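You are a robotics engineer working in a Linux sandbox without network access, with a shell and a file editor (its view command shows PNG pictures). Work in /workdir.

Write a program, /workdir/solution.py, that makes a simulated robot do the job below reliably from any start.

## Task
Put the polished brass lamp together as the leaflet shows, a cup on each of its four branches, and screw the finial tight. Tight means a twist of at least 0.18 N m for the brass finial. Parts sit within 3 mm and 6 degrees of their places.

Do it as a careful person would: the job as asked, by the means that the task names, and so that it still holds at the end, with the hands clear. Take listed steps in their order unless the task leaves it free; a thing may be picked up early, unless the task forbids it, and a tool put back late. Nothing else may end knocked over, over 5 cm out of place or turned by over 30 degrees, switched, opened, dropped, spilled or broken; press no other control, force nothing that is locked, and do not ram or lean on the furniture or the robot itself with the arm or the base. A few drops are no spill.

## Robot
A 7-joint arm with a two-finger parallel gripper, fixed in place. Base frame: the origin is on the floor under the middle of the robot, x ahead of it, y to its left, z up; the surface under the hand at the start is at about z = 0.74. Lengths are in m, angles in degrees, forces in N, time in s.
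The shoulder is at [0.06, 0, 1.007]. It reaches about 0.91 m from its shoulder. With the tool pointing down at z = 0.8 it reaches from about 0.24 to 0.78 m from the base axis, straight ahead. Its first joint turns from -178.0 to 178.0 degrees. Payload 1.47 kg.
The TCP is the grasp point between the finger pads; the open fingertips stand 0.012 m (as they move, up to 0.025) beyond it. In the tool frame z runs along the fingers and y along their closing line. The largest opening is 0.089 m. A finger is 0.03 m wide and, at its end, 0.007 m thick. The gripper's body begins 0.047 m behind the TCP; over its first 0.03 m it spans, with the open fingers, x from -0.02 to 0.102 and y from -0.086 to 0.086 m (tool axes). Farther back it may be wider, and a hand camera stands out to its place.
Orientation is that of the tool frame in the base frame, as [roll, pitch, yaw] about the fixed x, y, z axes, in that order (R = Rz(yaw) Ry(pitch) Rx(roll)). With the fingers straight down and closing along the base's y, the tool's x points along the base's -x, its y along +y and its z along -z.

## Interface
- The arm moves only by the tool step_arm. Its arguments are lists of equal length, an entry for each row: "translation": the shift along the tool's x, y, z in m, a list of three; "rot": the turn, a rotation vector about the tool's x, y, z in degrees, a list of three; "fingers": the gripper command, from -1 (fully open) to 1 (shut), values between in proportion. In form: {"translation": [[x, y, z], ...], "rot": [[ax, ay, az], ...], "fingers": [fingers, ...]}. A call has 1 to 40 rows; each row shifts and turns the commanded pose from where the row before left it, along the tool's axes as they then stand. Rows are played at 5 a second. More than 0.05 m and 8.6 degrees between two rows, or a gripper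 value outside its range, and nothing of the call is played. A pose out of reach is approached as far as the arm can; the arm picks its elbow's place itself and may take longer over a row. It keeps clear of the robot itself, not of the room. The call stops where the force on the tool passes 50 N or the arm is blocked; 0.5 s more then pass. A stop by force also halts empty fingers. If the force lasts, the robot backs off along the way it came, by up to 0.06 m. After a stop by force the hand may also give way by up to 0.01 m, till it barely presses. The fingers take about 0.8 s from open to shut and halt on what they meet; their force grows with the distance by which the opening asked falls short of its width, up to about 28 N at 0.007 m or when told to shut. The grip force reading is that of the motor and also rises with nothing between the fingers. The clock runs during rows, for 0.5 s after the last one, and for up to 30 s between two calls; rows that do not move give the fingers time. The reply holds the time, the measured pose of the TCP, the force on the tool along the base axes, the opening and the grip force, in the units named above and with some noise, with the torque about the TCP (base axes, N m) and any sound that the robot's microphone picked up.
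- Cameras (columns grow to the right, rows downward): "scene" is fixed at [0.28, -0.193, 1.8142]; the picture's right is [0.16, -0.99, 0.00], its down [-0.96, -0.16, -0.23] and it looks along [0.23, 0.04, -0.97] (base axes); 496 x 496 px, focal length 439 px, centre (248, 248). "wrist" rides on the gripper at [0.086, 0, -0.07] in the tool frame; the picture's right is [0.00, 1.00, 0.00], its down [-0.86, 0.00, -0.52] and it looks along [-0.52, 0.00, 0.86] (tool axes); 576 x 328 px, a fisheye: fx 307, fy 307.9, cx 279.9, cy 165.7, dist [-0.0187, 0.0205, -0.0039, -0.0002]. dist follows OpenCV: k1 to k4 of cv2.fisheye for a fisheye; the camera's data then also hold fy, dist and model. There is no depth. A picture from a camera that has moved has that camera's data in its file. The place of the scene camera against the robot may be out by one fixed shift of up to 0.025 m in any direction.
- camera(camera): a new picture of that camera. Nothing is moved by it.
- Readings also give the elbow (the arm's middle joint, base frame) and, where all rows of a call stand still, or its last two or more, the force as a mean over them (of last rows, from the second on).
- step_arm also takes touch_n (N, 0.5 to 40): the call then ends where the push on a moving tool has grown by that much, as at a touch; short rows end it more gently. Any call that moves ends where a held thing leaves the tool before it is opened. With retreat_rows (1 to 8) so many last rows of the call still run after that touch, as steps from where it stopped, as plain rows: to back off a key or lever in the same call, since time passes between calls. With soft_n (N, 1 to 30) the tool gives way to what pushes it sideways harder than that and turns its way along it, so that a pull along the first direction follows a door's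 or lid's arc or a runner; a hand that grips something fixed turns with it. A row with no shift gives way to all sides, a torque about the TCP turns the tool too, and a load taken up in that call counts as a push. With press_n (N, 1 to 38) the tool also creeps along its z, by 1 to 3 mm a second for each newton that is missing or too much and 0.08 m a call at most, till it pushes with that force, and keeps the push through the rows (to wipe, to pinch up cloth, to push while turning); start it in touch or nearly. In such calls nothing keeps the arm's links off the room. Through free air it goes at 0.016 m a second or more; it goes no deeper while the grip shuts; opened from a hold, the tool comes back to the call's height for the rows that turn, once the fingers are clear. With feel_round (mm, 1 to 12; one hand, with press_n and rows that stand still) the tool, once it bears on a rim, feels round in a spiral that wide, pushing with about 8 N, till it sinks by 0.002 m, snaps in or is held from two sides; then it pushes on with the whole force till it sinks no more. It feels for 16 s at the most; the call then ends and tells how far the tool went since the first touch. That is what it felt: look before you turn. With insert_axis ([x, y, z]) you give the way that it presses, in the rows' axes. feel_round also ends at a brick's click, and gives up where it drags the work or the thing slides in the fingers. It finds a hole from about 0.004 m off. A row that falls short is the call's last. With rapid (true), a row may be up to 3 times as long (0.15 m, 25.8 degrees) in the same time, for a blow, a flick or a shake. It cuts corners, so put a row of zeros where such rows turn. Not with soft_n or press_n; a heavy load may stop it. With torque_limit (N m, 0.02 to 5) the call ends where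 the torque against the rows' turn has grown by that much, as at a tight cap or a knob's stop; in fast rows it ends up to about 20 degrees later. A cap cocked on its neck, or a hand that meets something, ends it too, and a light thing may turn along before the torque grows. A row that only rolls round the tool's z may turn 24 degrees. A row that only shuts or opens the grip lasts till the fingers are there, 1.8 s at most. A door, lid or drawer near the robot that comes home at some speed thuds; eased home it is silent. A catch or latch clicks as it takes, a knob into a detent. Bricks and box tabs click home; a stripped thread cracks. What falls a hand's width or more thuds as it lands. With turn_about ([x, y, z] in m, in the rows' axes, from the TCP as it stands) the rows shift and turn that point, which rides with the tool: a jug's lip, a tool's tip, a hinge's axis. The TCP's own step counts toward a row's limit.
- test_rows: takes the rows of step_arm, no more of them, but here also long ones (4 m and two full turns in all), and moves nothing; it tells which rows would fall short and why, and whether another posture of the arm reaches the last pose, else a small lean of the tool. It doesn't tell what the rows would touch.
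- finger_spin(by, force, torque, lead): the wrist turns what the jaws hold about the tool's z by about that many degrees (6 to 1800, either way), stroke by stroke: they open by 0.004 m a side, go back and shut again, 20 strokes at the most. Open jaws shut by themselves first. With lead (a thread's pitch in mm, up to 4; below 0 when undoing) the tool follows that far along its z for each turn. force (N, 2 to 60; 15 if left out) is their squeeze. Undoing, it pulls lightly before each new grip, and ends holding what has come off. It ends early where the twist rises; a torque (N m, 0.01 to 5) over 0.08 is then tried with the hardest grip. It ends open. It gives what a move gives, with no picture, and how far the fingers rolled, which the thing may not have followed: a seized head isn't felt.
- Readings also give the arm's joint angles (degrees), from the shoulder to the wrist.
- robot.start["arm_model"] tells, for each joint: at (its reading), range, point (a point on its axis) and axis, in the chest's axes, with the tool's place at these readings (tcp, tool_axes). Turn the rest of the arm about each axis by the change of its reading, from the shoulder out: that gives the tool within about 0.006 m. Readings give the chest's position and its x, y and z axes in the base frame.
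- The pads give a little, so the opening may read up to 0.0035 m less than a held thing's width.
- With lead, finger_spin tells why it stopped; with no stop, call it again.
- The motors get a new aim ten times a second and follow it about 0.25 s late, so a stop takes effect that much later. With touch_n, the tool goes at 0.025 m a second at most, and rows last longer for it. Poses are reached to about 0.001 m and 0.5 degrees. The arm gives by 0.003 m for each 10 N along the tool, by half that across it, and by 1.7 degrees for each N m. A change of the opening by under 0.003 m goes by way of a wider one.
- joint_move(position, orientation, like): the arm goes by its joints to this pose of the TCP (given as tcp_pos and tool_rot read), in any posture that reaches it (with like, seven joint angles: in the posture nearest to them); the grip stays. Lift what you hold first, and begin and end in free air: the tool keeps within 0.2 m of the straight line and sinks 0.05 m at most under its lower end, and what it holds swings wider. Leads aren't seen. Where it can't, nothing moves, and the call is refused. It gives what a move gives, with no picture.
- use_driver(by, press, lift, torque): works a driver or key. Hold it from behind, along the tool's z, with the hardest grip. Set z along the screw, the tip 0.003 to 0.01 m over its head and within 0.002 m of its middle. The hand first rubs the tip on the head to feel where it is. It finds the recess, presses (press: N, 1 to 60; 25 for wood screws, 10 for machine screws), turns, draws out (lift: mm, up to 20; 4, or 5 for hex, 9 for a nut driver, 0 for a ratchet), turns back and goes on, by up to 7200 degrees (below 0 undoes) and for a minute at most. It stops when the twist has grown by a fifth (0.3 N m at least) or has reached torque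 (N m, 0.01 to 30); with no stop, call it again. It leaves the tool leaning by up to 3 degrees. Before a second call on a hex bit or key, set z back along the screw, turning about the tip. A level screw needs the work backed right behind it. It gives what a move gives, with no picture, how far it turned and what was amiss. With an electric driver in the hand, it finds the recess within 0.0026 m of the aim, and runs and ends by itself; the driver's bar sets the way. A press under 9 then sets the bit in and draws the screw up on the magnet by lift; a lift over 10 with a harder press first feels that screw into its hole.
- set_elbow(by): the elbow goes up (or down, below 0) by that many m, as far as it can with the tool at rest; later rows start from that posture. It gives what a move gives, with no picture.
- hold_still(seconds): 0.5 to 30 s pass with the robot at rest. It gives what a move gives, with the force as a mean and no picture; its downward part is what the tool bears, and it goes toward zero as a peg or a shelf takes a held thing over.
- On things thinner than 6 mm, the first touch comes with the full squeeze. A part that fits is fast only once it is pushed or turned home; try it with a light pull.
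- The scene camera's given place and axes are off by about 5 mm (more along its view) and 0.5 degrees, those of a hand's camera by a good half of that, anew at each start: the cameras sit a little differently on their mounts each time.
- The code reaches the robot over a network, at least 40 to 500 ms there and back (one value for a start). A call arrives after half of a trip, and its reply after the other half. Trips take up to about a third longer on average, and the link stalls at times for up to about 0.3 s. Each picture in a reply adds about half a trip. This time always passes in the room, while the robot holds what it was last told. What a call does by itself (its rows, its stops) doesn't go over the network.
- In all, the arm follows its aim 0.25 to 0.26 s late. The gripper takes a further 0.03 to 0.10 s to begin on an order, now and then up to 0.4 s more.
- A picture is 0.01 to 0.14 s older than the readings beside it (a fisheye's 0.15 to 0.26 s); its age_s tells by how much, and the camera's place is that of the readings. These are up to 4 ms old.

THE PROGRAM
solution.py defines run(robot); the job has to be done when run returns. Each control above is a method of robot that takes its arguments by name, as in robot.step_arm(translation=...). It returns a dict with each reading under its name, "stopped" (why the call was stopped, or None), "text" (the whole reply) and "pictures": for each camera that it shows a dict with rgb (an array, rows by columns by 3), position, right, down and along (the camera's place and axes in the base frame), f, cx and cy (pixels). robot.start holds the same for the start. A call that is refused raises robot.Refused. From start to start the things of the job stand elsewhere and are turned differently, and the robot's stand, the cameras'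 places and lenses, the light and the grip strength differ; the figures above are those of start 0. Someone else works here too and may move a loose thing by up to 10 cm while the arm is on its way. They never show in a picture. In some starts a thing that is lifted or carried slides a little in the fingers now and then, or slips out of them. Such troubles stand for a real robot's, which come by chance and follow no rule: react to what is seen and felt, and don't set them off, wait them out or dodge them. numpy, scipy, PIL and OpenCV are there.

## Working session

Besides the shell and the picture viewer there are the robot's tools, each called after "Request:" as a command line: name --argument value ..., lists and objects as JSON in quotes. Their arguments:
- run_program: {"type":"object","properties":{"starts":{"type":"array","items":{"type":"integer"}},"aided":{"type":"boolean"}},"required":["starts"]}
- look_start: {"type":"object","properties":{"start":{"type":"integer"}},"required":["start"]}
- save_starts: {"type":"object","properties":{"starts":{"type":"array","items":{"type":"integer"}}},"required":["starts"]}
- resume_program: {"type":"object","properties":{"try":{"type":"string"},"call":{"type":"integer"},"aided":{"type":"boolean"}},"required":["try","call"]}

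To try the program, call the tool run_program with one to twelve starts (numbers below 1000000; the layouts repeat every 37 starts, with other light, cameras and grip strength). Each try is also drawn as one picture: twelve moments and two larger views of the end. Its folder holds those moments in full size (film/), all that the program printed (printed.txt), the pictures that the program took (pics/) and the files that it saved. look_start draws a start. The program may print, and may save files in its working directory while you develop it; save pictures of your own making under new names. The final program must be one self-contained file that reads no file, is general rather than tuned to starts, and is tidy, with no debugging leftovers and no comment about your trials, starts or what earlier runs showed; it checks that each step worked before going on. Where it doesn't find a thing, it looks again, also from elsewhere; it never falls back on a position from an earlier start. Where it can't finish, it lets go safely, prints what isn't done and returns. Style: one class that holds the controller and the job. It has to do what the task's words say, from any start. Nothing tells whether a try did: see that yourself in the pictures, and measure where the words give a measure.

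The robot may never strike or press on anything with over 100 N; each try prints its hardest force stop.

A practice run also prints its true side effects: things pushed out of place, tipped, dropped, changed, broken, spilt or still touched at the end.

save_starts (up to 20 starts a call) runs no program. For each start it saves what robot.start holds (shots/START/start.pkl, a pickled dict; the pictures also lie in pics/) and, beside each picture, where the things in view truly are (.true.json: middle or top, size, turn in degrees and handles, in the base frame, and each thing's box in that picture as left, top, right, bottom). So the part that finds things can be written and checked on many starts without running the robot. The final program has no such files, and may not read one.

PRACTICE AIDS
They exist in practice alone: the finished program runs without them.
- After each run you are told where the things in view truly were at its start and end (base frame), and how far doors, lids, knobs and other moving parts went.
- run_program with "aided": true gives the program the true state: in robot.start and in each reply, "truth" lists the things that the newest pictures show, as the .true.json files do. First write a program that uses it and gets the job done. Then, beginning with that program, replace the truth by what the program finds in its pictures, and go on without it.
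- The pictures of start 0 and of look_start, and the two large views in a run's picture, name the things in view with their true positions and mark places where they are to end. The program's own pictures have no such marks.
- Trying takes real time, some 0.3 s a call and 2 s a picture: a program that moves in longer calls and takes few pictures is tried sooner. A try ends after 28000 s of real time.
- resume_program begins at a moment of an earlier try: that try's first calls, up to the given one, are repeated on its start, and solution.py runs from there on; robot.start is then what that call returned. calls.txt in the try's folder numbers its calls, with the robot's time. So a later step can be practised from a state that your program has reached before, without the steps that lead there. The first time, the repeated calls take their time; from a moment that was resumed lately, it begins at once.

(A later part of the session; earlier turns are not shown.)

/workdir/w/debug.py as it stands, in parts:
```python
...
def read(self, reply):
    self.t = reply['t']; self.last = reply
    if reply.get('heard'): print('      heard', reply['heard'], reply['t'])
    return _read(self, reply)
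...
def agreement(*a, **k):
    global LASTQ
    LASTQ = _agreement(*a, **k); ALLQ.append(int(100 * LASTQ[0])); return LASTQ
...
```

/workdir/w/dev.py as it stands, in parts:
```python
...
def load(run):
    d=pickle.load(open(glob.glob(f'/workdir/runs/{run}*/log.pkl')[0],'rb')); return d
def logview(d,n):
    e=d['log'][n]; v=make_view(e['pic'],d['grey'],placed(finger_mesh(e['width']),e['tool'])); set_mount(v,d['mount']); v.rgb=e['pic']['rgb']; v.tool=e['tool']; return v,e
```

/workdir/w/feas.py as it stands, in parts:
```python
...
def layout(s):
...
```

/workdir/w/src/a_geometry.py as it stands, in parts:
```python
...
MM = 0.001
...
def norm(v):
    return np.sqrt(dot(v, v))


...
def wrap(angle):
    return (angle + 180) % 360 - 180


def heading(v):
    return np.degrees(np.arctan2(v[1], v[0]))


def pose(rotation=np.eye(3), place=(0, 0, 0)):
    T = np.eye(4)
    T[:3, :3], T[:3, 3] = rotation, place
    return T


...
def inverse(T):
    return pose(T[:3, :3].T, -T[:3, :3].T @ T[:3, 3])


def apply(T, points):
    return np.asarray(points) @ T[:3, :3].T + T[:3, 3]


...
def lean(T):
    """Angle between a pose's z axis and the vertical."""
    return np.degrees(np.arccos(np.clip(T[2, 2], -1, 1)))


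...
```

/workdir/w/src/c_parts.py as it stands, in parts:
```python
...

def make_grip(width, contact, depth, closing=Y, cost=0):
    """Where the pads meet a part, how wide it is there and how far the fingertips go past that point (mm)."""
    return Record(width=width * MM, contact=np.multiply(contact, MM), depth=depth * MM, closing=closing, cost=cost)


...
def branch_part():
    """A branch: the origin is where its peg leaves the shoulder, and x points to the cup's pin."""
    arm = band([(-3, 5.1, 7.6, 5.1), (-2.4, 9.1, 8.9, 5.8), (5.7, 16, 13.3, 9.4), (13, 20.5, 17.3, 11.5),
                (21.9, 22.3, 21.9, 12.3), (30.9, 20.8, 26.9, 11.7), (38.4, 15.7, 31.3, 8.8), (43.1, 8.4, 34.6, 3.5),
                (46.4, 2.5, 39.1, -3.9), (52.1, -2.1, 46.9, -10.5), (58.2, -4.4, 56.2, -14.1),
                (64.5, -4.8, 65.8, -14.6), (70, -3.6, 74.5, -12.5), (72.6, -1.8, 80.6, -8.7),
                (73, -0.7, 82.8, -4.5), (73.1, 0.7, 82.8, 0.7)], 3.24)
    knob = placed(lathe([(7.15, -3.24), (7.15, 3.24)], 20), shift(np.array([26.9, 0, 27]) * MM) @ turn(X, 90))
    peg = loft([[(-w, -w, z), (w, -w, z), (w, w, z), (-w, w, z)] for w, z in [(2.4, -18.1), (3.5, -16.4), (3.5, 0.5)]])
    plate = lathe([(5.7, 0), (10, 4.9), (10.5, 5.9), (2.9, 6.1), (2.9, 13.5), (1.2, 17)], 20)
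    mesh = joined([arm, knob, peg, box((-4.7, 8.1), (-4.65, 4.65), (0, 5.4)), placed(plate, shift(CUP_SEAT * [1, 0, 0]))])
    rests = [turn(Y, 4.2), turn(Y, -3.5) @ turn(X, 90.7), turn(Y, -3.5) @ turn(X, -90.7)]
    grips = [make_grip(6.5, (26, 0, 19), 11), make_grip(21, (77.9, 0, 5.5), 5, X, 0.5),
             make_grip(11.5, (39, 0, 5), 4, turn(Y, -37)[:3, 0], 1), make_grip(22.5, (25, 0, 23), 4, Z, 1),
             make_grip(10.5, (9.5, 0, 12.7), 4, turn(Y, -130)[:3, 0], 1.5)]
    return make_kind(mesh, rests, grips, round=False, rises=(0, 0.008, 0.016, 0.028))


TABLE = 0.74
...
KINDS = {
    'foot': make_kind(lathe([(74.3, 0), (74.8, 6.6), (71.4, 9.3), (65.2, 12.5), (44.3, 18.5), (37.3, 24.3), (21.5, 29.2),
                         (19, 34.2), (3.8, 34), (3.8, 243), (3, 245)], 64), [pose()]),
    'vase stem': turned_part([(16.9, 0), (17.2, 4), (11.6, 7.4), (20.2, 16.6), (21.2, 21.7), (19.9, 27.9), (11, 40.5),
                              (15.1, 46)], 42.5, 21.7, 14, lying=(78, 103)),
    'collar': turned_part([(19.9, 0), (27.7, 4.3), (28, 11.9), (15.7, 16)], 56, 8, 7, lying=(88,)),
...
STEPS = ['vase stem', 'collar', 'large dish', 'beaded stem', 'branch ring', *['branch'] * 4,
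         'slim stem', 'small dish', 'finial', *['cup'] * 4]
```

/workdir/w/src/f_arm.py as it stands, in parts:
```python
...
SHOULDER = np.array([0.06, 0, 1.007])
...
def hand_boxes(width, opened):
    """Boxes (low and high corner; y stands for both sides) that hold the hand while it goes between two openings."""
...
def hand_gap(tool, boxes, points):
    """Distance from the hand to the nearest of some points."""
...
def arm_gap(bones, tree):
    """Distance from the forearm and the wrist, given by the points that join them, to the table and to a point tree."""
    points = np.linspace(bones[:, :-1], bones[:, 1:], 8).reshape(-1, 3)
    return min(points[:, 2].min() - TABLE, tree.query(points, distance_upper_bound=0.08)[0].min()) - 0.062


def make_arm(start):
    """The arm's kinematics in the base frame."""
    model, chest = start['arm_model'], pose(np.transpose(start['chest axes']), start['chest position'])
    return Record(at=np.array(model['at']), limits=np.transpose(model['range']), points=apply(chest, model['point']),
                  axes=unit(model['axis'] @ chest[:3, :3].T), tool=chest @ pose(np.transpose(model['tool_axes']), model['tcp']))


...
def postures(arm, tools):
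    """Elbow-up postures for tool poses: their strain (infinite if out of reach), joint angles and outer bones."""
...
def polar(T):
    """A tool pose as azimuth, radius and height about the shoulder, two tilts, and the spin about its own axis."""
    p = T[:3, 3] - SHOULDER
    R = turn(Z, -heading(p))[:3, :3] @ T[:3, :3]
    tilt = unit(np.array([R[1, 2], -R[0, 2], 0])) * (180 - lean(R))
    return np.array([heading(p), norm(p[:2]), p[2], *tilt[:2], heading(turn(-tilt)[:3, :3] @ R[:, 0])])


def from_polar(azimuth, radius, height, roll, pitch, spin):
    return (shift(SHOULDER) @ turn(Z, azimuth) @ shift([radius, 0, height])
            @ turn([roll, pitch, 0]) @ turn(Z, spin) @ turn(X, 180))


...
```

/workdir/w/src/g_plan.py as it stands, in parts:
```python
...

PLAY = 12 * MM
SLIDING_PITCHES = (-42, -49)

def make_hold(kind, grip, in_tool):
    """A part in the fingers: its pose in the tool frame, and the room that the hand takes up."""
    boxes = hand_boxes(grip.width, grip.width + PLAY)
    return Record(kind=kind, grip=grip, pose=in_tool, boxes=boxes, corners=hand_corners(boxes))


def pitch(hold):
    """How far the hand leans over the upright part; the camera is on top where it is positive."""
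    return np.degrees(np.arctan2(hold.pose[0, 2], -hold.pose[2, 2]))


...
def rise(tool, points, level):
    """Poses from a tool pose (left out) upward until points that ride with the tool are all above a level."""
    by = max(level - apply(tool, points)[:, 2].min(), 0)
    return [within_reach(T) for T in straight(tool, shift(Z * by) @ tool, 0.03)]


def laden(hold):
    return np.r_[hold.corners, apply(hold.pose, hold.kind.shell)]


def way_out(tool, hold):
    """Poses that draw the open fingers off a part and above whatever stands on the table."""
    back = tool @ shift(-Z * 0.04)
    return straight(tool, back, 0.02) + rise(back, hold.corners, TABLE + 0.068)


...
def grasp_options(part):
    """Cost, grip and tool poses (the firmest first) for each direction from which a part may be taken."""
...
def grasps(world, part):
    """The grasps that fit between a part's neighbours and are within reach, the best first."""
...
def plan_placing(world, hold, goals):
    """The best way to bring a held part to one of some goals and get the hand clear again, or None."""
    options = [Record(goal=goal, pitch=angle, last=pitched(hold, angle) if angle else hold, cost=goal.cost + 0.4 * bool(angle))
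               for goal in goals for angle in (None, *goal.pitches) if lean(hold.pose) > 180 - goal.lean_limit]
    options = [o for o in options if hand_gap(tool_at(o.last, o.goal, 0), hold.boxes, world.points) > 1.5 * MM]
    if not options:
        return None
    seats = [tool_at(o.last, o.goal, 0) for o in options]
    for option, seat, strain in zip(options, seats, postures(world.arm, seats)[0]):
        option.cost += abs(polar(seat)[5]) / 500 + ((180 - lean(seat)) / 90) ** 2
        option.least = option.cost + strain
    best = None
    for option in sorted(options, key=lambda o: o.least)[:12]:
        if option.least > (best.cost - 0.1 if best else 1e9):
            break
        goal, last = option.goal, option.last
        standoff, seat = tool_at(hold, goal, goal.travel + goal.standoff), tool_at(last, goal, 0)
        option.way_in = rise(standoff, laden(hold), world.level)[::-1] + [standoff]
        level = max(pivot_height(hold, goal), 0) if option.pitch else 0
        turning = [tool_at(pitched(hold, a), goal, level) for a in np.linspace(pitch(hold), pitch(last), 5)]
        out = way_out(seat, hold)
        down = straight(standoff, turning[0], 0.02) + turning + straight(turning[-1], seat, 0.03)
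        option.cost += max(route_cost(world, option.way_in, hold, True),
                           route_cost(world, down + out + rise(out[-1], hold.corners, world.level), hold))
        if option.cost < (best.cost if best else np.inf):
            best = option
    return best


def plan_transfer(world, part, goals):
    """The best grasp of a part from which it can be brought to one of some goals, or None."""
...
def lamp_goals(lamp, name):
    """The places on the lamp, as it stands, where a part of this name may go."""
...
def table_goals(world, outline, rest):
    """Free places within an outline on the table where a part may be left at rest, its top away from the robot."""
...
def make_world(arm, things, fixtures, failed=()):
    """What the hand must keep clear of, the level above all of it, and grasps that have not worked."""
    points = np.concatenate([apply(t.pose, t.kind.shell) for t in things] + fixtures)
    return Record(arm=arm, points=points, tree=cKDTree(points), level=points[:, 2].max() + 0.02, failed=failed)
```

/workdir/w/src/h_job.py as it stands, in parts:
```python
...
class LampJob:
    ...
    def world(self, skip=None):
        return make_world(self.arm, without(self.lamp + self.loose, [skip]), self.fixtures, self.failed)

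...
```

View /workdir/w/m0.png

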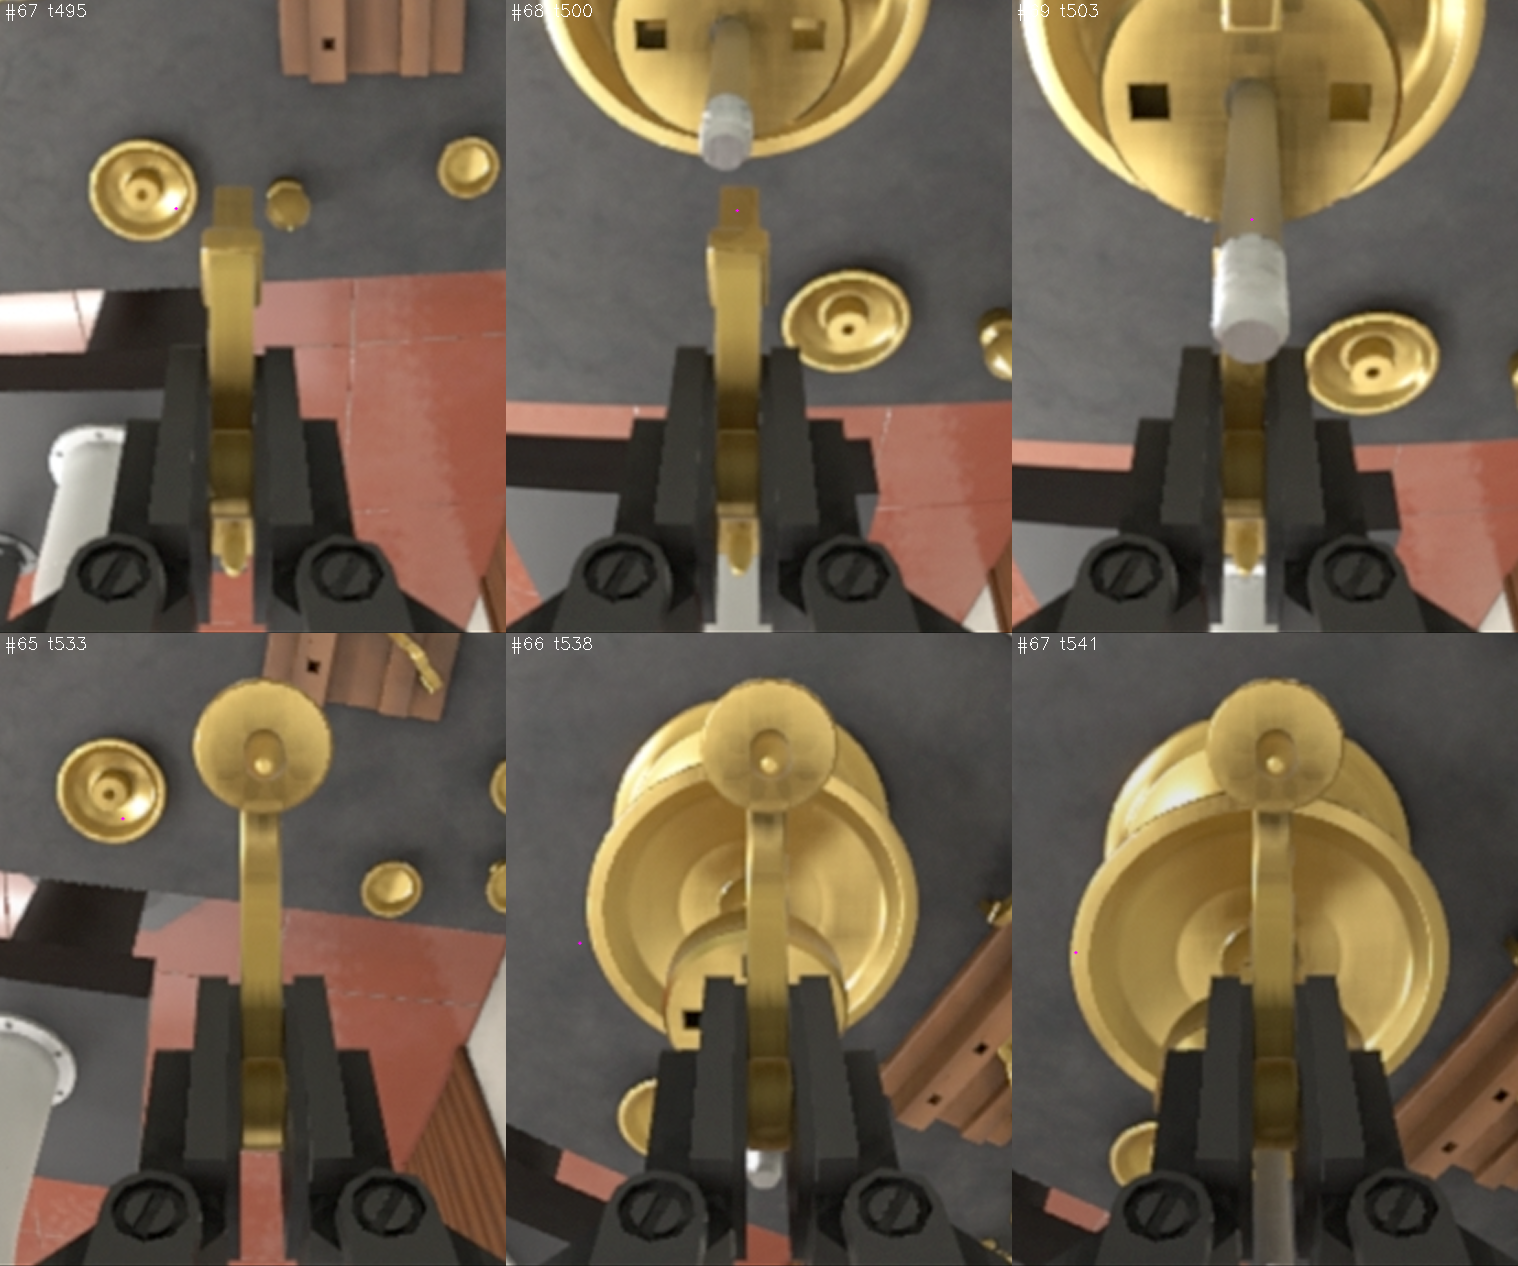

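```bash
cd /workdir; sed -n '205,207p;217,238p;256,267p;280,286p' runs/017_start29/printed.txt | cut -c1-200; echo; sed -n '290,305p;319,333p' runs/017_start31/printed.txt | cut -c1-200
```

```text
==  613.7 PICK branch [567.9  63.2 762.4] ln88.4 hd139 grip 21 pitch -98 cost 2.70 [13.61  0.46 -0.22 -5.64  8.26 35.05]
    642.0 #91 sight branch [567.5  58.  754.1] ln85.6 hd137 q[54] | true lamp branch d[-0.8  0.4  0.9] tilt 86 
Trouble: the branch has moved
==  714.9 PICK branch [565.7  55.7 748.1] ln87.8 hd135 grip 21 pitch -53 cost 3.42 [ 12.95   0.45  -0.23  20.15 -28.69  31.24]
    741.9 #114 sight branch [567.   57.9 756.6] ln88.8 hd137 q[58] | true lamp branch d[-0.9  0.4  0.2] tilt 86 
       746.0 play 5 touch_n=5.0 [498.  100.7 773. ] F [-0.1  0.3 -0.3] T [0.01, 0.01, -0.01] w 0.0332 
    746.0 #115 sight branch [567.3  57.6 754.7] ln87.3 hd137 q[49] | true lamp branch d[-0.8  0.2  1.1] tilt 86 
       748.9 play 1 touch_n=5.0 [501.8 102.3 774.1] F [ 0.1  0.3 -0.4] T [0.0, 0.0, 0.01] w 0.0332 
      sag 0.015 [ 47. -32. -33. 128.  -1.  48. -34.]
    754.0 #116 find_in_hand [-12.   -0.1  29.5] pitch -46.2 roll 1.6 w0.0205 q[20, 34, 41, 19, 25, 46, 20, 32, 32] | true lamp branch d[-0.  -0.1 -2.2] tilt 86 
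    754.0 PLACE lamp [572.9  -9.5 920. ] ln0.0 hd179 None cost 0.44 [  2.78   0.43  -0.01 -46.25  -1.57  89.69]
      sag 0.017 [ 47. -32. -33. 128.  -1.  49. -34.]
    761.0 #117 find_in_hand [-9.5 -0.2 25.3] pitch -50.2 roll 2.1 w0.0205 q[58] | true lamp branch d[-0.5 -0.7  1. ] tilt 5 
    761.0 #117 track foot+6 [591.8 -10.9 740. ] ln0.0 hd0 q0.45 len1758 | true lamp foot d[0.8 0.2 0.5] tilt 0 
    761.0 #117 track branch ring+1 [592.6 -10.9 900. ] ln0.0 hd-91 q0.50 len1073 | true branch ring d[ 0.6 -0.9  0. ] tilt 0 
    763.5 #118 find_in_hand [-9.1 -0.2 24.3] pitch -50.8 roll 2.0 w0.0205 q[58] | true lamp branch d[-0.  -0.5  1. ] tilt 1 
    763.5 #118 track foot+6 [592.2 -11.5 740. ] ln0.0 hd0 q0.40 len2200 | true lamp foot d[ 1.2 -0.5  0.5] tilt 0 
    763.5 #118 track branch ring+1 [593.5 -11.7 900. ] ln0.0 hd-90 q0.41 len1156 | true branch ring d[ 1.5 -1.7  0. ] tilt 0 
      heard thud 768.3
       768.3 play 4 touch_n=3.0 [492.9  13.1 950. ] F [-0.4  0.1 -0.6] T [0.0, 0.01, -0.01] w 0.0 row 4: the force on the tool changed 
       780.9 play 3 press_n=4.0 feel_round=3.0 [493.   12.7 870.4] F [-0.8  0.1 -0.4] T [0.0, 0.0, -0.02] w 0.0 
    780.9 #118 engage depth 81.5 
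    780.9 #118 lower above -63.4 F [-0.8  0.1 -0.4] 
    783.0 #119 track branch+0 [574.9 -11.6 919.4] ln0.1 hd179 q0.03 len346 | true branch ring d[-58.9  -1.   17.5] tilt 0 
    783.0 #119 seated branch False off [0. 0. 0.] 
==  872.3 PICK branch [414.1  62.5 746. ] ln91.2 hd142 grip 21 pitch -101 cost 3.02 [  21.3     0.32   -0.23    8.49   -6.56 -149.16]
    900.9 #140 sight branch [414.5  62.6 746.4] ln90.0 hd143 q[53] | true lamp branch d[-0.8  0.5  0.7] tilt 90 
       904.6 play 3 touch_n=5.0 [360.  116.  774.3] F [ 1.3 -0.3  0.3] T [0.01, 0.01, 0.01] w 0.0332 
    904.6 #141 sight branch [414.3  62.6 746.2] ln89.1 hd143 q[49] | true lamp branch d[-1.1  1.4  1. ] tilt 89 
       908.2 play 1 touch_n=5.0 [359.3 115.6 772.2] F [ 0.5  0.6 -0.3] T [-0.02, 0.02, -0.02] w 0.0332 
    913.3 #142 find_in_hand [ 8.4  0.5 20.3] pitch -102.8 roll 0.7 w0.0206 q[44, 14, 8, 36, 10, 8, 16, 17, 9] | true lamp branch d[-0.5  0.6  1. ] tilt 90 
    913.3 PLACE lamp [572.9  -9.5 920. ] ln0.0 hd179 None cost 1.48 [ -3.94   0.44  -0.01 102.65   4.8  -88.09]
    921.9 #143 find_in_hand [ 7.3  0.3 22.3] pitch -102.6 roll 0.4 w0.0206 q[49, 15, 8, 47, 16, 7, 22, 16, 6] | true lamp branch d[-0.1  1.3  1.7] tilt 1 
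    921.9 #143 track foot+6 [591.4 -10.3 740. ] ln0.0 hd0 q0.12 len269 | true lamp foot d[0.4 0.8 0.5] tilt 0 
    921.9 #143 engage depth -46.8 EXC
Trouble: the lamp is not where it was seen
    926.2 PLACE table [472.2 172.1 745.9] ln90.7 hd150 None cost 0.79 [  31.78    0.41   -0.2     8.66   -8.83 -152.51]
== 1017.3 PICK branch [473.2 172.4 746.6] ln91.1 hd151 grip 12 pitch 65 cost 2.99 [27.01  0.43 -0.24  3.14 27.89 -2.2 ]
   1048.4 #167 sight branch [472.7 171.8 745.7] ln90.5 hd151 q[52] | true lamp branch d[-1.1 -0.1  0.4] tilt 90 
      1052.3 play 5 touch_n=5.0 [444.1 195.6 772.9] F [-0.4  0.  -0.5] T [-0.02, 0.01, -0.01] w 0.0236 
   1052.3 #168 sight branch [472.9 171.6 745.9] ln90.3 hd151 q[40] | true lamp branch d[-0.8 -0.2  0.6] tilt 90 
      1055.9 play 1 touch_n=5.0 [444.  193.6 770.5] F [-0.5  0.6  0.1] T [-0.01, -0.02, 0.03] w 0.0236 
   1061.2 #169 find_in_hand [ 8.4  0.  20.6] pitch 65.0 roll -34.5 w0.0109 q[17, 10, 5, 11, 7, 5, 6, 15, 9] | true branch ring d[-151.8  208.8 -161.4] tilt 0 EXC
Trouble: the branch is not in the fingers as it was

      1208.0 play 4 touch_n=3.0 [587.7 -52.7 971.7] F [-0.3  0.2  0. ] T [0.01, 0.04, 0.02] w 0.007 row 3: the force on the tool changed 
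      1225.4 play 3 press_n=4.0 feel_round=3.0 [590.5 -52.3 971.6] F [-0.2  0.2  3.1] T [0.07, 0.18, -0.03] w 0.007 
   1226.4 #151 find_in_hand [-1.8 -0.3 17.3] pitch -1.2 roll 0.7 w0.007 q[47, 45, 36, 41, 39, 32, 40, 47, 38] | true lamp branch d[-0.4  0.  -3.7] tilt 2 
   1226.4 #151 track foot+5 [544.1 -47.  740. ] ln0.0 hd-0 q0.50 len1000 | true lamp foot d[-1.   1.   0.5] tilt 0 
   1226.4 #151 track branch ring+0 [545.1 -47.3 900. ] ln0.0 hd175 q0.40 len170 | true branch ring d[-0.9  0.7  0. ] tilt 0 
   1230.6 #152 find_in_hand [-2.2 -0.3 17.9] pitch 1.5 roll 1.0 w0.007 q[41, 40, 29, 40, 30, 23, 31, 37, 33] | true lamp branch d[-1.2  0.5 -2.9] tilt 5 
   1230.6 #152 track foot+5 [544.2 -47.1 740. ] ln0.0 hd-0 q0.52 len1213 | true lamp foot d[-0.9  0.9  0.5] tilt 0 
   1230.6 #152 track branch ring+0 [545.2 -47.3 900. ] ln0.0 hd177 q0.49 len246 | true branch ring d[-0.9  0.8  0. ] tilt 0 
      1238.7 play 4 touch_n=3.0 [590.2 -51.2 969.9] F [-0.3  0.8 -0.5] T [0.0, 0.04, -0.01] w 0.007 row 4: the force on the tool changed 
   1238.7 #152 engage depth 5.2 
      1240.0 play 1 touch_n=4.9 [591.5 -51.2 969.9] F [ 0.5 -0.1 -0.6] T [0.02, 0.04, 0.01] w 0.007 row 1: the force on the tool changed 
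      1241.3 play 1 touch_n=4.9 [590.5 -51.3 969.8] F [0.4 0.5 0.6] T [0.04, 0.1, 0.04] w 0.007 row 1: the force on the tool changed 
   1241.3 #152 lower above 12.8 F [0.4 0.5 0.6] 
      heard thud 1242.5
   1243.9 #153 track branch+0 [563.3 -49.1 919.8] ln1.0 hd-3 q0.09 len696 | true branch ring d[59.  -3.2 18.6] tilt 0 
   1243.9 #153 seated branch False off [0. 0. 0.] 
== 1364.0 PICK branch [ 715.2 -149.4  746.7] ln91.0 hd155 grip 12 pitch -113 cost 4.84 [ -11.7     0.64   -0.23   14.03  -14.36 -141.01]
   1396.5 #180 sight branch [ 714.5 -149.8  746. ] ln89.9 hd154 q[51] | true lamp branch d[-0.8  0.5  0.7] tilt 90 
      1400.8 play 3 touch_n=5.0 [ 681.2 -130.   775.7] F [-0.1  0.8 -0.2] T [0.01, -0.04, 0.01] w 0.0236 
   1400.8 #181 sight branch [ 714.4 -150.   745.9] ln89.9 hd155 q[34] | true lamp branch d[-0.9  0.3  0.8] tilt 90 
      1405.7 play 1 touch_n=5.0 [ 682.  -130.   771.8] F [-0.7  0.6  0.2] T [0.0, 0.04, 0.0] w 0.0236 
   1411.7 #182 find_in_hand [ 7.4 -0.4 22.8] pitch -112.5 roll 36.7 w0.0104 q[29, 17, 9, 10, 8, 5, 8, 8, 14] | true lamp branch d[ 1.6  0.2 -1.2] tilt 89 
   1411.7 PLACE lamp [563.4 -43.1 920. ] ln0.0 hd13 None cost 1.81 [  -1.15    0.54   -0.02 -107.12   -0.5    48.25]
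   1428.8 #183 find_in_hand [ 6.9 -1.1 23.3] pitch -114.5 roll 39.4 w0.0104 q[37, 18, 7, 14, 7, 6, 11, 7, 14] | true lamp branch d[-1.1 -1.2  0.6] tilt 6 
   1428.8 #183 track foot+5 [546.9 -46.1 740. ] ln0.0 hd0 q0.31 len815 | true lamp foot d[1.9 1.9 0.5] tilt 0 
   1428.8 #183 track branch ring+0 [547.1 -45.9 900. ] ln0.0 hd103 q0.28 len496 | true branch ring d[1.1 2.1 0. ] tilt 0 
   1428.8 #183 track branch ring+0 [547.  -45.9 900. ] ln0.0 hd-101 q0.30 len498 | true branch ring d[1. 2. 0.] tilt 0 
   1442.1 #184 find_in_hand [ 6.9 -1.1 23.3] pitch -114.5 roll 39.4 w0.0104 q[5, 5, 4, 3, 3, 3, 14, 5, 6] | true branch ring d[57.9 14.8 77.6] tilt 0 EXC
   1442.1 #184 engage depth -7.2 EXC
Trouble: the branch is not in the fingers as it was
Trouble: the arm fell short of its aim
```

```bash
cd /workdir; cat > w/t5.py <<'E'
exec(open('/workdir/w/feas.py').read().split("if __name__")[0])
rows=[]
for s in range(37):
    for p in layout(s):
        c=apply(p.pose,p.kind.middle); r=norm((c-SHOULDER)[:2])
        if r>0.76: rows.append((round(r,3),s,p.name,round(heading(c-SHOULDER)),round(lean(p.pose)),round(wrap(heading(p.pose[:,0])-heading(c-SHOULDER)))))
for r in sorted(rows)[::-1]: print(*r,end=' | ')
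print()
rows=[]
for s in range(37):
    for p in layout(s):
        c=apply(p.pose,p.kind.middle); r=norm((c-SHOULDER)[:2])
        if p.name=='branch' and lean(p.pose)>8: print(s,f'r{r:.2f} z{c[2]:.3f} ln{lean(p.pose):.0f} zdir{wrap(heading(p.pose[:,2])-heading(c-SHOULDER)):.0f}',end=' | ')
print()
st=pickle.load(open(f'shots/2/start.pkl','rb')); arm=make_arm(st); print(arm.limits)
for tilt in (20,28,35,42,50,58,66,74):
  for z in (0.765,):
    out=[]
    for spin in (0,90,):
        rs=np.arange(0.7,0.92,0.005); T=[from_polar(0,r,z-1.007,0,-tilt,spin) for r in rs]; sn,q,_=postures(arm,T); k=np.flatnonzero(np.isfinite(sn))[-1]; out.append(f'spin{spin} r{rs[k]:.3f} strain{sn[k]:.2f} q{q[k].round()}')
    print(tilt,*out)
E
export OMP_NUM_THREADS=1; python w/t5.py
```

```text
0.858 34 collar 53 0 -53 | 0.854 34 beaded stem 64 0 -64 | 0.853 2 cup -40 0 40 | 0.823 36 cup -38 0 38 | 0.819 12 cup -39 0 39 | 0.816 26 collar 45 0 -45 | 0.804 26 beaded stem 58 0 -58 | 0.803 11 cup -33 0 33 | 0.796 16 cup -26 0 26 | 0.794 30 cup -54 0 54 | 0.793 21 branch -39 4 153 | 0.793 18 branch 20 4 -57 | 0.791 21 cup -57 0 57 | 0.786 24 cup 25 0 -25 | 0.778 11 branch -44 4 39 | 0.777 24 branch 10 4 59 | 0.775 22 cup -35 0 35 | 0.775 16 cup -41 0 41 | 0.773 7 branch 2 4 -32 | 0.772 4 cup 3 0 -3 | 0.77 10 branch 26 90 -138 | 0.77 4 branch 13 4 -79 | 0.768 32 branch ring 67 0 -67 | 0.766 34 branch ring 48 0 -48 | 0.766 20 cup -29 0 29 | 0.762 7 branch 18 90 137 | 
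0 r0.55 z0.775 ln13 zdir115 | 1 r0.55 z0.749 ln100 zdir142 | 2 r0.63 z0.760 ln76 zdir127 | 3 r0.36 z0.748 ln90 zdir177 | 6 r0.65 z0.748 ln90 zdir-107 | 7 r0.76 z0.748 ln90 zdir-133 | 10 r0.61 z0.748 ln90 zdir-104 | 10 r0.77 z0.748 ln90 zdir-48 | 13 r0.38 z0.770 ln19 zdir108 | 14 r0.67 z0.757 ln92 zdir2 | 17 r0.44 z0.748 ln90 zdir-73 | 20 r0.66 z0.751 ln105 zdir11 | 23 r0.68 z0.767 ln12 zdir77 | 25 r0.64 z0.748 ln90 zdir18 | 26 r0.58 z0.767 ln12 zdir-26 | 27 r0.61 z0.752 ln100 zdir-31 | 27 r0.66 z0.753 ln97 zdir-108 | 29 r0.61 z0.776 ln14 zdir130 | 30 r0.57 z0.748 ln90 zdir-57 | 32 r0.53 z0.778 ln11 zdir-56 | 33 r0.62 z0.754 ln90 zdir-68 | 34 r0.37 z0.767 ln12 zdir-143 | 
[[-175. -116. -175.   -3. -175.  -95. -175.]
 [ 175.  118.  175.  181.  175.  178.  175.]]
20 spin0 r0.795 strain0.67 q[-0. 73. -0. 42. -0. 45. -0.] spin90 r0.795 strain0.67 q[ -0.  73.  -0.  42.  -0.  45. -90.]
28 spin0 r0.820 strain0.66 q[-0. 75. -0. 42. -0. 35. -0.] spin90 r0.820 strain0.66 q[ -0.  75.  -0.  42.  -0.  35. -90.]
35 spin0 r0.840 strain0.84 q[-0. 78. -0. 40. -0. 27. -0.] spin90 r0.840 strain0.84 q[ -0.  78.  -0.  40.  -0.  27. -90.]
42 spin0 r0.855 strain1.06 q[-0. 81. -0. 39. -0. 18.  0.] spin90 r0.855 strain1.06 q[ -0.  81.  -0.  39.  -0.  18. -90.]
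50 spin0 r0.865 strain1.28 q[-0. 84. -0. 38. -0.  7.  0.] spin90 r0.865 strain1.28 q[ -0.  84.  -0.  38.  -0.   7. -90.]
58 spin0 r0.865 strain1.12 q[-0. 86. -0. 42.  0. -5. -0.] spin90 r0.865 strain1.12 q[ -0.  86.  -0.  42.   0.  -5. -90.]
66 spin0 r0.865 strain1.26 q[ -0.  92.  -0.  37.   0. -14.  -0.] spin90 r0.865 strain1.26 q[ -0.  92.  -0.  37.   0. -14. -90.]
74 spin0 r0.850 strain0.80 q[ -0.  93.  -0.  40.   0. -27.  -0.] spin90 r0.850 strain0.80 q[ -0.  93.  -0.  40.   0. -27. -90.]
```

```bash
cd /workdir; python - <<'E'
def sub(f,a,b):
    s=open(f).read(); assert s.count(a)==1,(f,a,s.count(a)); open(f,'w').write(s.replace(a,b))
h='w/src/h_job.py'; g='w/src/g_plan.py'; c='w/src/c_parts.py'
sub(c,'''def make_grip(width, contact, depth, closing=Y, cost=0):
    """Where the pads meet a part, how wide it is there and how far the fingertips go past that point (mm)."""
    return Record(width=width * MM, contact=np.multiply(contact, MM), depth=depth * MM, closing=closing, cost=cost)
''','''def make_grip(width, contact, depth, closing=Y, cost=0, play=12):
    """Where the pads meet a part, how wide it is there, how far the fingertips go past that point,
    and by how much the open fingers are wider (mm). Grips with a cost only serve to move a part on the table."""
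    return Record(width=width * MM, opened=(width + play) * MM, contact=np.multiply(contact, MM), depth=depth * MM,
                  closing=closing, cost=cost)
''')
sub(c,"""[make_grip(6.5, (26, 0, 19), 11), make_grip(21, (77.9, 0, 5.5), 5, X, 0.5),""","""[make_grip(6.5, (24, 0, 19), 11), make_grip(21, (77.9, 0, 5.5), 7, X, 0.5, 8),""")
sub(g,"PLAY = 12 * MM\n","")
sub(g,"hand_boxes(grip.width, grip.width + PLAY)","hand_boxes(grip.width, grip.opened)")
sub(g,"if lean(hold.pose) > 180 - goal.lean_limit]","\n               if lean(hold.pose) > 180 - goal.lean_limit and not (goal.travel and hold.grip.cost)]".lstrip('\n').lstrip())
E
cat > w/why.py <<'E'
exec(open('/workdir/w/feas.py').read().split("if __name__")[0])
from collections import Counter
def why_route(world,tools,hold,loaded=False):
    for i,tool in enumerate(tools):
        if hand_gap(tool,hold.boxes,world.points)<1.5*MM: return f'hand{i}/{len(tools)}'
        if loaded and world.tree.query(apply(tool@hold.pose,hold.kind.shell[::3]))[0].min()<3.5*MM: return f'load{i}/{len(tools)}'
        if apply(tool,hold.corners)[:,2].min()<TABLE+0.8*MM: return f'table{i}'
    sn,q,b=postures(world.arm,tools)
    if not np.isfinite(sn).all(): k=np.flatnonzero(~np.isfinite(sn))[0]; return f'reach{k}/{len(tools)} {q[k].round()}'
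    if arm_gap(b,world.tree)<5*MM: return 'arm'
    return 'ok'
def why(w,part,goals):
    cnt=Counter(); near=w.points; own=apply(part.pose,part.kind.points[::2])
    for cost,grip,tools in grasp_options(part):
        hold=make_hold(part.kind,grip,None); r=[]
        for extra,tool in tools:
            r.append('table' if apply(tool,hold.corners)[:,2].min()<=TABLE+0.9*MM else 'own' if hand_gap(tool,hold.boxes,own)<=0.3*MM else 'near' if hand_gap(tool,hold.boxes,near)<=1.5*MM else 'reach' if not np.isfinite(postures(w.arm,[tool])[0][0]) else 'ok')
        best=max(r,key=['table','own','near','reach','ok'].index); cnt[f'g{grip.width*1e3:.0f} {best}']+=1
    print(dict(cnt))
    for g in grasps(w,part)[:6]:
        out=way_out(g.tool,g.hold); wi=rise(out[-1],g.hold.corners,w.level)[::-1]+out[-1:]; lift=rise(g.tool,laden(g.hold),w.level); pl=plan_placing(w,g.hold,goals)
        print(f' g{g.hold.grip.width*1e3:.0f} c{g.cost:.1f} pitch{pitch(g.hold):.0f}',polar(g.tool).round(2),why_route(w,out+wi,g.hold),why_route(w,lift[1:],g.hold,True),pl and round(pl.cost,2))
if __name__=='__main__':
  for a in sys.argv[1:]:
    s,target=a.split(':'); s=int(s)
    st=pickle.load(open(f'shots/{s}/start.pkl','rb')); arm=make_arm(st); loose=layout(s)
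    lamp=[p for p in loose if p.name=='foot']; loose=[p for p in loose if p.name!='foot']; outline=ConvexHull([p.pose[:2,3] for p in loose]).equations
    for name in STEPS:
        c=sorted([p for p in loose if p.name==name],key=lambda p:(lean(p.pose)<45,norm(p.pose[:2,3])))
        if not c: continue
        part=c[0]; loose=[p for p in loose if p is not part]; goals=lamp_goals(lamp,name)
        if name.startswith(target) and (name!='branch ring' or target=='branch r'):
            w=make_world(arm,lamp+loose,[]); w.level=max(w.level,1.025)
            if not plan_transfer(w,part,goals):
                print('==',s,name,apply(part.pose,part.kind.middle),lean(part.pose),'lamp',lamp[0].pose[:2,3],'nearest',sorted((round(norm(apply(p.pose,p.kind.middle)-apply(part.pose,part.kind.middle))*1e3),p.name) for p in loose+lamp)[:3]); why(w,part,goals)
                tg=table_goals(w,outline,part.kind.rests[0]); print(' table:',bool(plan_transfer(w,part,tg)),[plan_placing(w,g.hold,tg) is not None for g in grasps(w,part)[:6]])
        goal=goals[0]; part.pose=goal.base.pose@goal.offset; part.goal=goal; lamp.append(part)
E
export OMP_NUM_THREADS=1; (python w/why.py 2:cup 3:cup 4:small 34:collar 34:small > /tmp/y1 2>&1 & python w/why.py 14:branch 16:branch 20:branch > /tmp/y2 2>&1; wait); cat /tmp/y1 /tmp/y2
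```

```text
== 2 cup [ 0.715  -0.547   0.7545] 0.0 lamp [ 0.487 -0.227] nearest [(387, 'branch'), (393, 'cup'), (395, 'vase stem')]
{'g46 reach': 295, 'g46 ok': 17}
 g46 c1.8 pitch42 [-39.83   0.85  -0.23  -3.78 -41.83  -5.17] arm arm 0.38
 g46 c1.9 pitch42 [-39.93   0.85  -0.23   7.24 -41.37   9.93] arm arm 0.38
 g46 c2.2 pitch42 [-39.74   0.85  -0.23 -14.54 -39.4  -20.26] arm ok 0.38
 g46 c2.2 pitch50 [-39.83   0.85  -0.23  -4.51 -49.8   -5.17] arm arm 0.47
 g46 c2.2 pitch50 [-39.72   0.85  -0.23 -17.33 -46.9  -20.28] arm arm 0.47
 g46 c2.2 pitch50 [-39.94   0.85  -0.23   8.63 -49.25   9.94] arm arm 0.47
 table: False [True, True, True, True, True, True]
== 3 cup [0.654  0.016  0.7545] 0.0 lamp [0.53 0.  ] nearest [(132, 'vase stem'), (145, 'collar'), (157, 'large dish')]
{'g46 near': 248, 'g46 reach': 35, 'g46 ok': 29}
 g46 c0.4 pitch-20 [ 1.54  0.6  -0.23  0.54 19.99 -1.54] hand3/13 hand0/9 0.21
 g46 c0.4 pitch-20 [ 1.6   0.6  -0.23 -4.63 19.46 13.4 ] hand3/13 hand0/9 0.21
 g46 c0.4 pitch-20 [ 1.67  0.6  -0.23 -9.49 17.6  28.33] hand7/13 hand0/9 0.21
 g46 c0.4 pitch-20 [  1.73   0.6   -0.23 -13.71  14.56  43.27] hand3/13 hand0/9 0.21
 g46 c0.7 pitch-28 [  1.79   0.6   -0.23 -19.17  20.41  43.21] hand6/12 hand1/9 0.17
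 g46 c0.8 pitch-28 [  1.28   0.6   -0.23  20.24  19.35 -46.28] hand3/13 hand0/9 0.17
 table: False [True, True, True, True, True, True]
== 34 collar [0.572 0.688 0.748] 0.0 lamp [0.474 0.293] nearest [(117, 'branch ring'), (153, 'beaded stem'), (220, 'large dish')]
{'g56 reach': 210, 'g56 table': 96, 'g56 near': 6}
 table: False []
== 14 branch [ 0.592 -0.408  0.757] 92.0 lamp [ 0.537 -0.084] nearest [(63, 'cup'), (135, 'branch'), (152, 'branch')]
{'g21 own': 18, 'g21 near': 8, 'g12 own': 14, 'g12 ok': 6, 'g12 reach': 6, 'g22 own': 26, 'g10 own': 26}
 g12 c2.0 pitch120 [-37.43   0.67  -0.23  18.63 -20.93  39.11] ok ok None
 g12 c2.2 pitch-120 [ -37.43    0.67   -0.23   18.63  -20.93 -140.89] ok ok None
 g12 c2.3 pitch127 [-37.58   0.66  -0.23  23.1  -26.32  39.18] ok ok None
 g12 c2.5 pitch-127 [ -37.58    0.66   -0.23   23.1   -26.32 -140.82] ok ok None
 g12 c2.6 pitch134 [-37.72   0.66  -0.23  27.58 -31.69  39.24] ok ok None
 g12 c2.8 pitch-134 [ -37.72    0.66   -0.23   27.58  -31.69 -140.76] ok ok None
 table: False [False, False, False, False, False, False]
== 20 branch [ 0.644 -0.309  0.751] 105.00000000000001 lamp [ 0.537 -0.079] nearest [(105, 'cup'), (234, 'cup'), (258, 'vase stem')]
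{'g21 own': 25, 'g21 near': 1, 'g12 own': 13, 'g12 ok': 6, 'g12 reach': 5, 'g12 table': 2, 'g22 table': 26, 'g10 own': 10, 'g10 table': 16}
 g12 c1.8 pitch122 [-27.87   0.66  -0.23  20.53  -7.44  45.33] ok ok None
 g12 c1.9 pitch-122 [ -27.87    0.66   -0.23   20.53   -7.44 -134.67] ok ok None
 g12 c2.0 pitch130 [-28.06   0.66  -0.23  26.2  -13.09  44.88] ok ok None
 g12 c2.2 pitch-130 [ -28.06    0.66   -0.23   26.2   -13.09 -135.12] ok ok None
 g12 c3.1 pitch137 [-28.3    0.66  -0.23  31.13 -18.05  44.52] ok ok None
 g12 c3.2 pitch-137 [ -28.3     0.66   -0.23   31.13  -18.05 -135.48] ok ok None
 table: False [False, False, False, False, False, False]
```

```bash
cd /workdir; cat > w/hand_data.py <<'E'
exec(open('/workdir/w/dev.py').read())
def cases(runs):
    for r in runs:
        d=load(r)
        for n,e in enumerate(d['log']):
            for nm,things in e['marks']:
                if nm=='find_in_hand':
                    name,T=things[-1]; k=KINDS[name]; c=apply(T,k.middle)
                    tr=[t for t in e['truth'] or [] if name.split()[-1] in t['name'] and norm(c-t['centre'])<0.012]
                    lamp=[(a,P) for a,P in things[:-1] if a and (a=='foot' or P[2,3]>0.772)]
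                    yield r,d,n,name,T,lamp,(tr[0] if tr else None)
if __name__=='__main__':
  for r,d,n,name,T,lamp,tr in cases(['017_start5','017_start19','017_start29','017_start31']):
    if name in('branch','cup','finial'):
        v,e=logview(d,n); k=KINDS[name]; others=[apply(P,KINDS[a].mesh.faces) for a,P in lamp]
        if tr and name=='branch' and tr['tilt']<30:
            print(r[-2:],n,name,(apply(inverse(e['tool']),tr['centre'])*1e3).round(1),(apply(inverse(e['tool'])@T,k.middle)*1e3).round(1),'tilt',tr['tilt'],round(lean(T),1),'q %.2f %.0f'%agreement(k.mesh,T,[v],others))
E
export OMP_NUM_THREADS=1; python w/hand_data.py | head -60
```

```text
t5 66 branch [14.3  0.3 28. ] [14.5  0.4 26.2] tilt 4 6.2 q 0.60 504
t5 67 branch [15.3  0.2 27.5] [15.   0.5 26.6] tilt 2 0.8 q 0.44 519
t5 68 branch [14.7  0.4 29.4] [15.   0.3 28. ] tilt 2 0.9 q 0.48 512
t5 72 branch [-15.4   0.4  26.4] [-15.7   0.5  26.3] tilt 4 5.1 q 0.45 436
t5 73 branch [-15.7   0.2  26.4] [-13.1   0.5  30. ] tilt 1 11.2 q 0.42 426
t5 74 branch [-15.2  -0.3  26.3] [-15.7   0.8  26.3] tilt 12 12.4 q 0.31 226
t5 78 branch [-14.4   0.3  25.8] [-11.5   0.1  28.7] tilt 4 14.8 q 0.43 432
t5 79 branch [-14.   -0.2  27. ] [-14.9  -0.2  26.8] tilt 11 10.8 q 0.49 366
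t5 80 branch [-14.5  -0.3  27.3] [-15.3  -0.4  26.5] tilt 1 0.8 q 0.36 246
t5 84 branch [14.2  0.4 24.7] [13.9  1.3 25.2] tilt 4 4.9 q 0.54 558
t5 85 branch [14.4 -0.3 26.4] [14.4  0.3 26.4] tilt 2 2.1 q 0.47 501
t5 86 branch [13.7  0.5 26.5] [13.9  0.7 25.9] tilt 1 0.1 q 0.52 503
19 66 branch [16.9 -0.1 25.2] [15.4  0.2 26.2] tilt 4 4.8 q 0.61 478
19 67 branch [16.7 -0.2 25.4] [15.5 -0.1 25.1] tilt 1 7.4 q 0.45 490
19 68 branch [15.8  0.4 24.5] [15.   0.2 25.2] tilt 8 7.3 q 0.50 556
19 72 branch [18.   0.2 20.6] [18.7  0.1 20. ] tilt 4 3.6 q 0.47 553
19 73 branch [17.9 -0.7 20.5] [18.1 -0.5 20.8] tilt 1 0.9 q 0.50 608
19 74 branch [18.8 -0.3 20.1] [18.3 -0.4 20.5] tilt 1 0.3 q 0.52 614
19 75 branch [18.4 -0.5 20.3] [17.4  0.1 21.6] tilt 1 1.5 q 0.44 548
19 76 branch [18.4  0.6 21.4] [17.3  1.1 21.3] tilt 2 2.4 q 0.44 600
19 77 branch [17.2 -0.4 24.5] [16.9  1.1 24.8] tilt 10 10.5 q 0.39 562
29 61 branch [18.  -0.  26.3] [16.1  1.  27. ] tilt 4 3.7 q 0.51 534
29 62 branch [17.   0.2 25.9] [15.5  0.2 25.8] tilt 1 9.0 q 0.38 644
29 63 branch [17.2 -0.1 25.2] [15.8  0.4 25.5] tilt 9 8.1 q 0.50 539
29 67 branch [-13.5  -0.1  27.2] [-14.3  -0.3  25.9] tilt 4 5.1 q 0.42 470
29 68 branch [-14.4   0.4  27.4] [-14.5   0.1  26.1] tilt 1 0.4 q 0.40 386
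29 69 branch [-13.6  -0.   28.2] [-11.1   1.   36.9] tilt 1 16.1 q 0.26 223
29 117 branch [-12.2  36.1  28.3] [-13.4  35.6  28.1] tilt 5 4.0 q 0.58 1004
29 118 branch [-12.2  35.6  27.7] [-13.4  35.5  27.5] tilt 1 0.5 q 0.58 995
29 143 branch [  6.  -35.9  21.2] [  4.6 -35.7  22.9] tilt 1 0.6 q 0.50 1075
31 65 branch [15.5 -0.2 26.7] [14.5 -0.6 27.1] tilt 4 5.8 q 0.59 603
31 66 branch [15.3  0.5 27.3] [14.5 -0.3 27.7] tilt 2 0.1 q 0.51 616
31 67 branch [15.4  0.2 27.1] [14.9 -0.7 27.4] tilt 2 0.4 q 0.51 615
31 68 branch [15.  -0.3 26.9] [16.5  0.5 25.3] tilt 2 10.1 q 0.33 594
31 69 branch [14.5 -0.2 26.4] [14.2 -0.4 26.7] tilt 12 12.7 q 0.57 537
31 88 branch [16.1  0.1 25.7] [15.2 -0.7 25.1] tilt 4 6.8 q 0.55 622
31 89 branch [15.2  0.4 26.7] [14.2 -0.5 26.4] tilt 3 0.4 q 0.45 608
31 90 branch [15.4  0.3 26.7] [14.  -0.8 26.6] tilt 2 0.3 q 0.45 602
31 91 branch [16.1 -0.3 25.7] [14.9 -0.4 25.7] tilt 2 0.4 q 0.49 610
31 92 branch [15.   0.7 26.8] [14.3 -0.2 26.8] tilt 2 0.1 q 0.49 683
31 93 branch [15.7  0.3 26.3] [14.5 -0.6 26.3] tilt 2 0.3 q 0.48 603
31 94 branch [14.7  0.3 27. ] [13.9 -0.1 26.9] tilt 2 0.4 q 0.50 634
31 95 branch [14.6  0.1 27.4] [14.  -0.6 27.3] tilt 3 4.1 q 0.64 606
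31 120 branch [15.1 -0.  25.4] [14.3 -0.6 24.8] tilt 4 6.7 q 0.55 612
31 121 branch [14.6 -0.2 26.7] [13.5 -0.5 26.3] tilt 2 0.3 q 0.45 602
31 122 branch [14.9 -0.2 25.6] [13.7 -0.7 26.3] tilt 3 0.3 q 0.48 596
31 123 branch [14.2  0.4 25.9] [13.5 -0.6 26.3] tilt 2 0.2 q 0.48 599
31 124 branch [15.1  0.3 25.8] [14.  -0.5 25.9] tilt 3 0.5 q 0.48 604
31 125 branch [15.  -0.3 25.5] [14.  -0.6 25.6] tilt 2 0.3 q 0.48 599
31 126 branch [14.9  0.4 25.6] [13.8 -0.6 26.1] tilt 2 0.3 q 0.47 599
31 127 branch [14.3 -0.6 26.5] [14.1 -0.6 26.2] tilt 2 3.7 q 0.62 598
31 146 branch [15.1 -0.3 25.1] [14.5 -0.7 25.2] tilt 4 6.6 q 0.55 622
31 147 branch [15.2  0.4 26.5] [14.  -0.2 27.2] tilt 2 0.6 q 0.42 698
31 148 branch [15.   0.1 26.2] [13.7 -0.4 27. ] tilt 2 0.4 q 0.44 631
31 149 branch [14.9  0.3 25.4] [14.  -0.4 25.9] tilt 2 0.3 q 0.47 644
31 150 branch [15.5 -0.3 25.7] [14.2 -0.7 25.5] tilt 2 0.5 q 0.47 612
31 151 branch [15.1 -0.3 24.3] [14.3 -0.3 27.9] tilt 2 7.1 q 0.47 625
31 152 branch [14.7  0.  26.4] [13.4 -0.4 29.3] tilt 5 2.3 q 0.41 621
31 183 branch [ 7.6  3.7 22.1] [ 6.7  3.1 23.5] tilt 6 3.6 q 0.37 917
```

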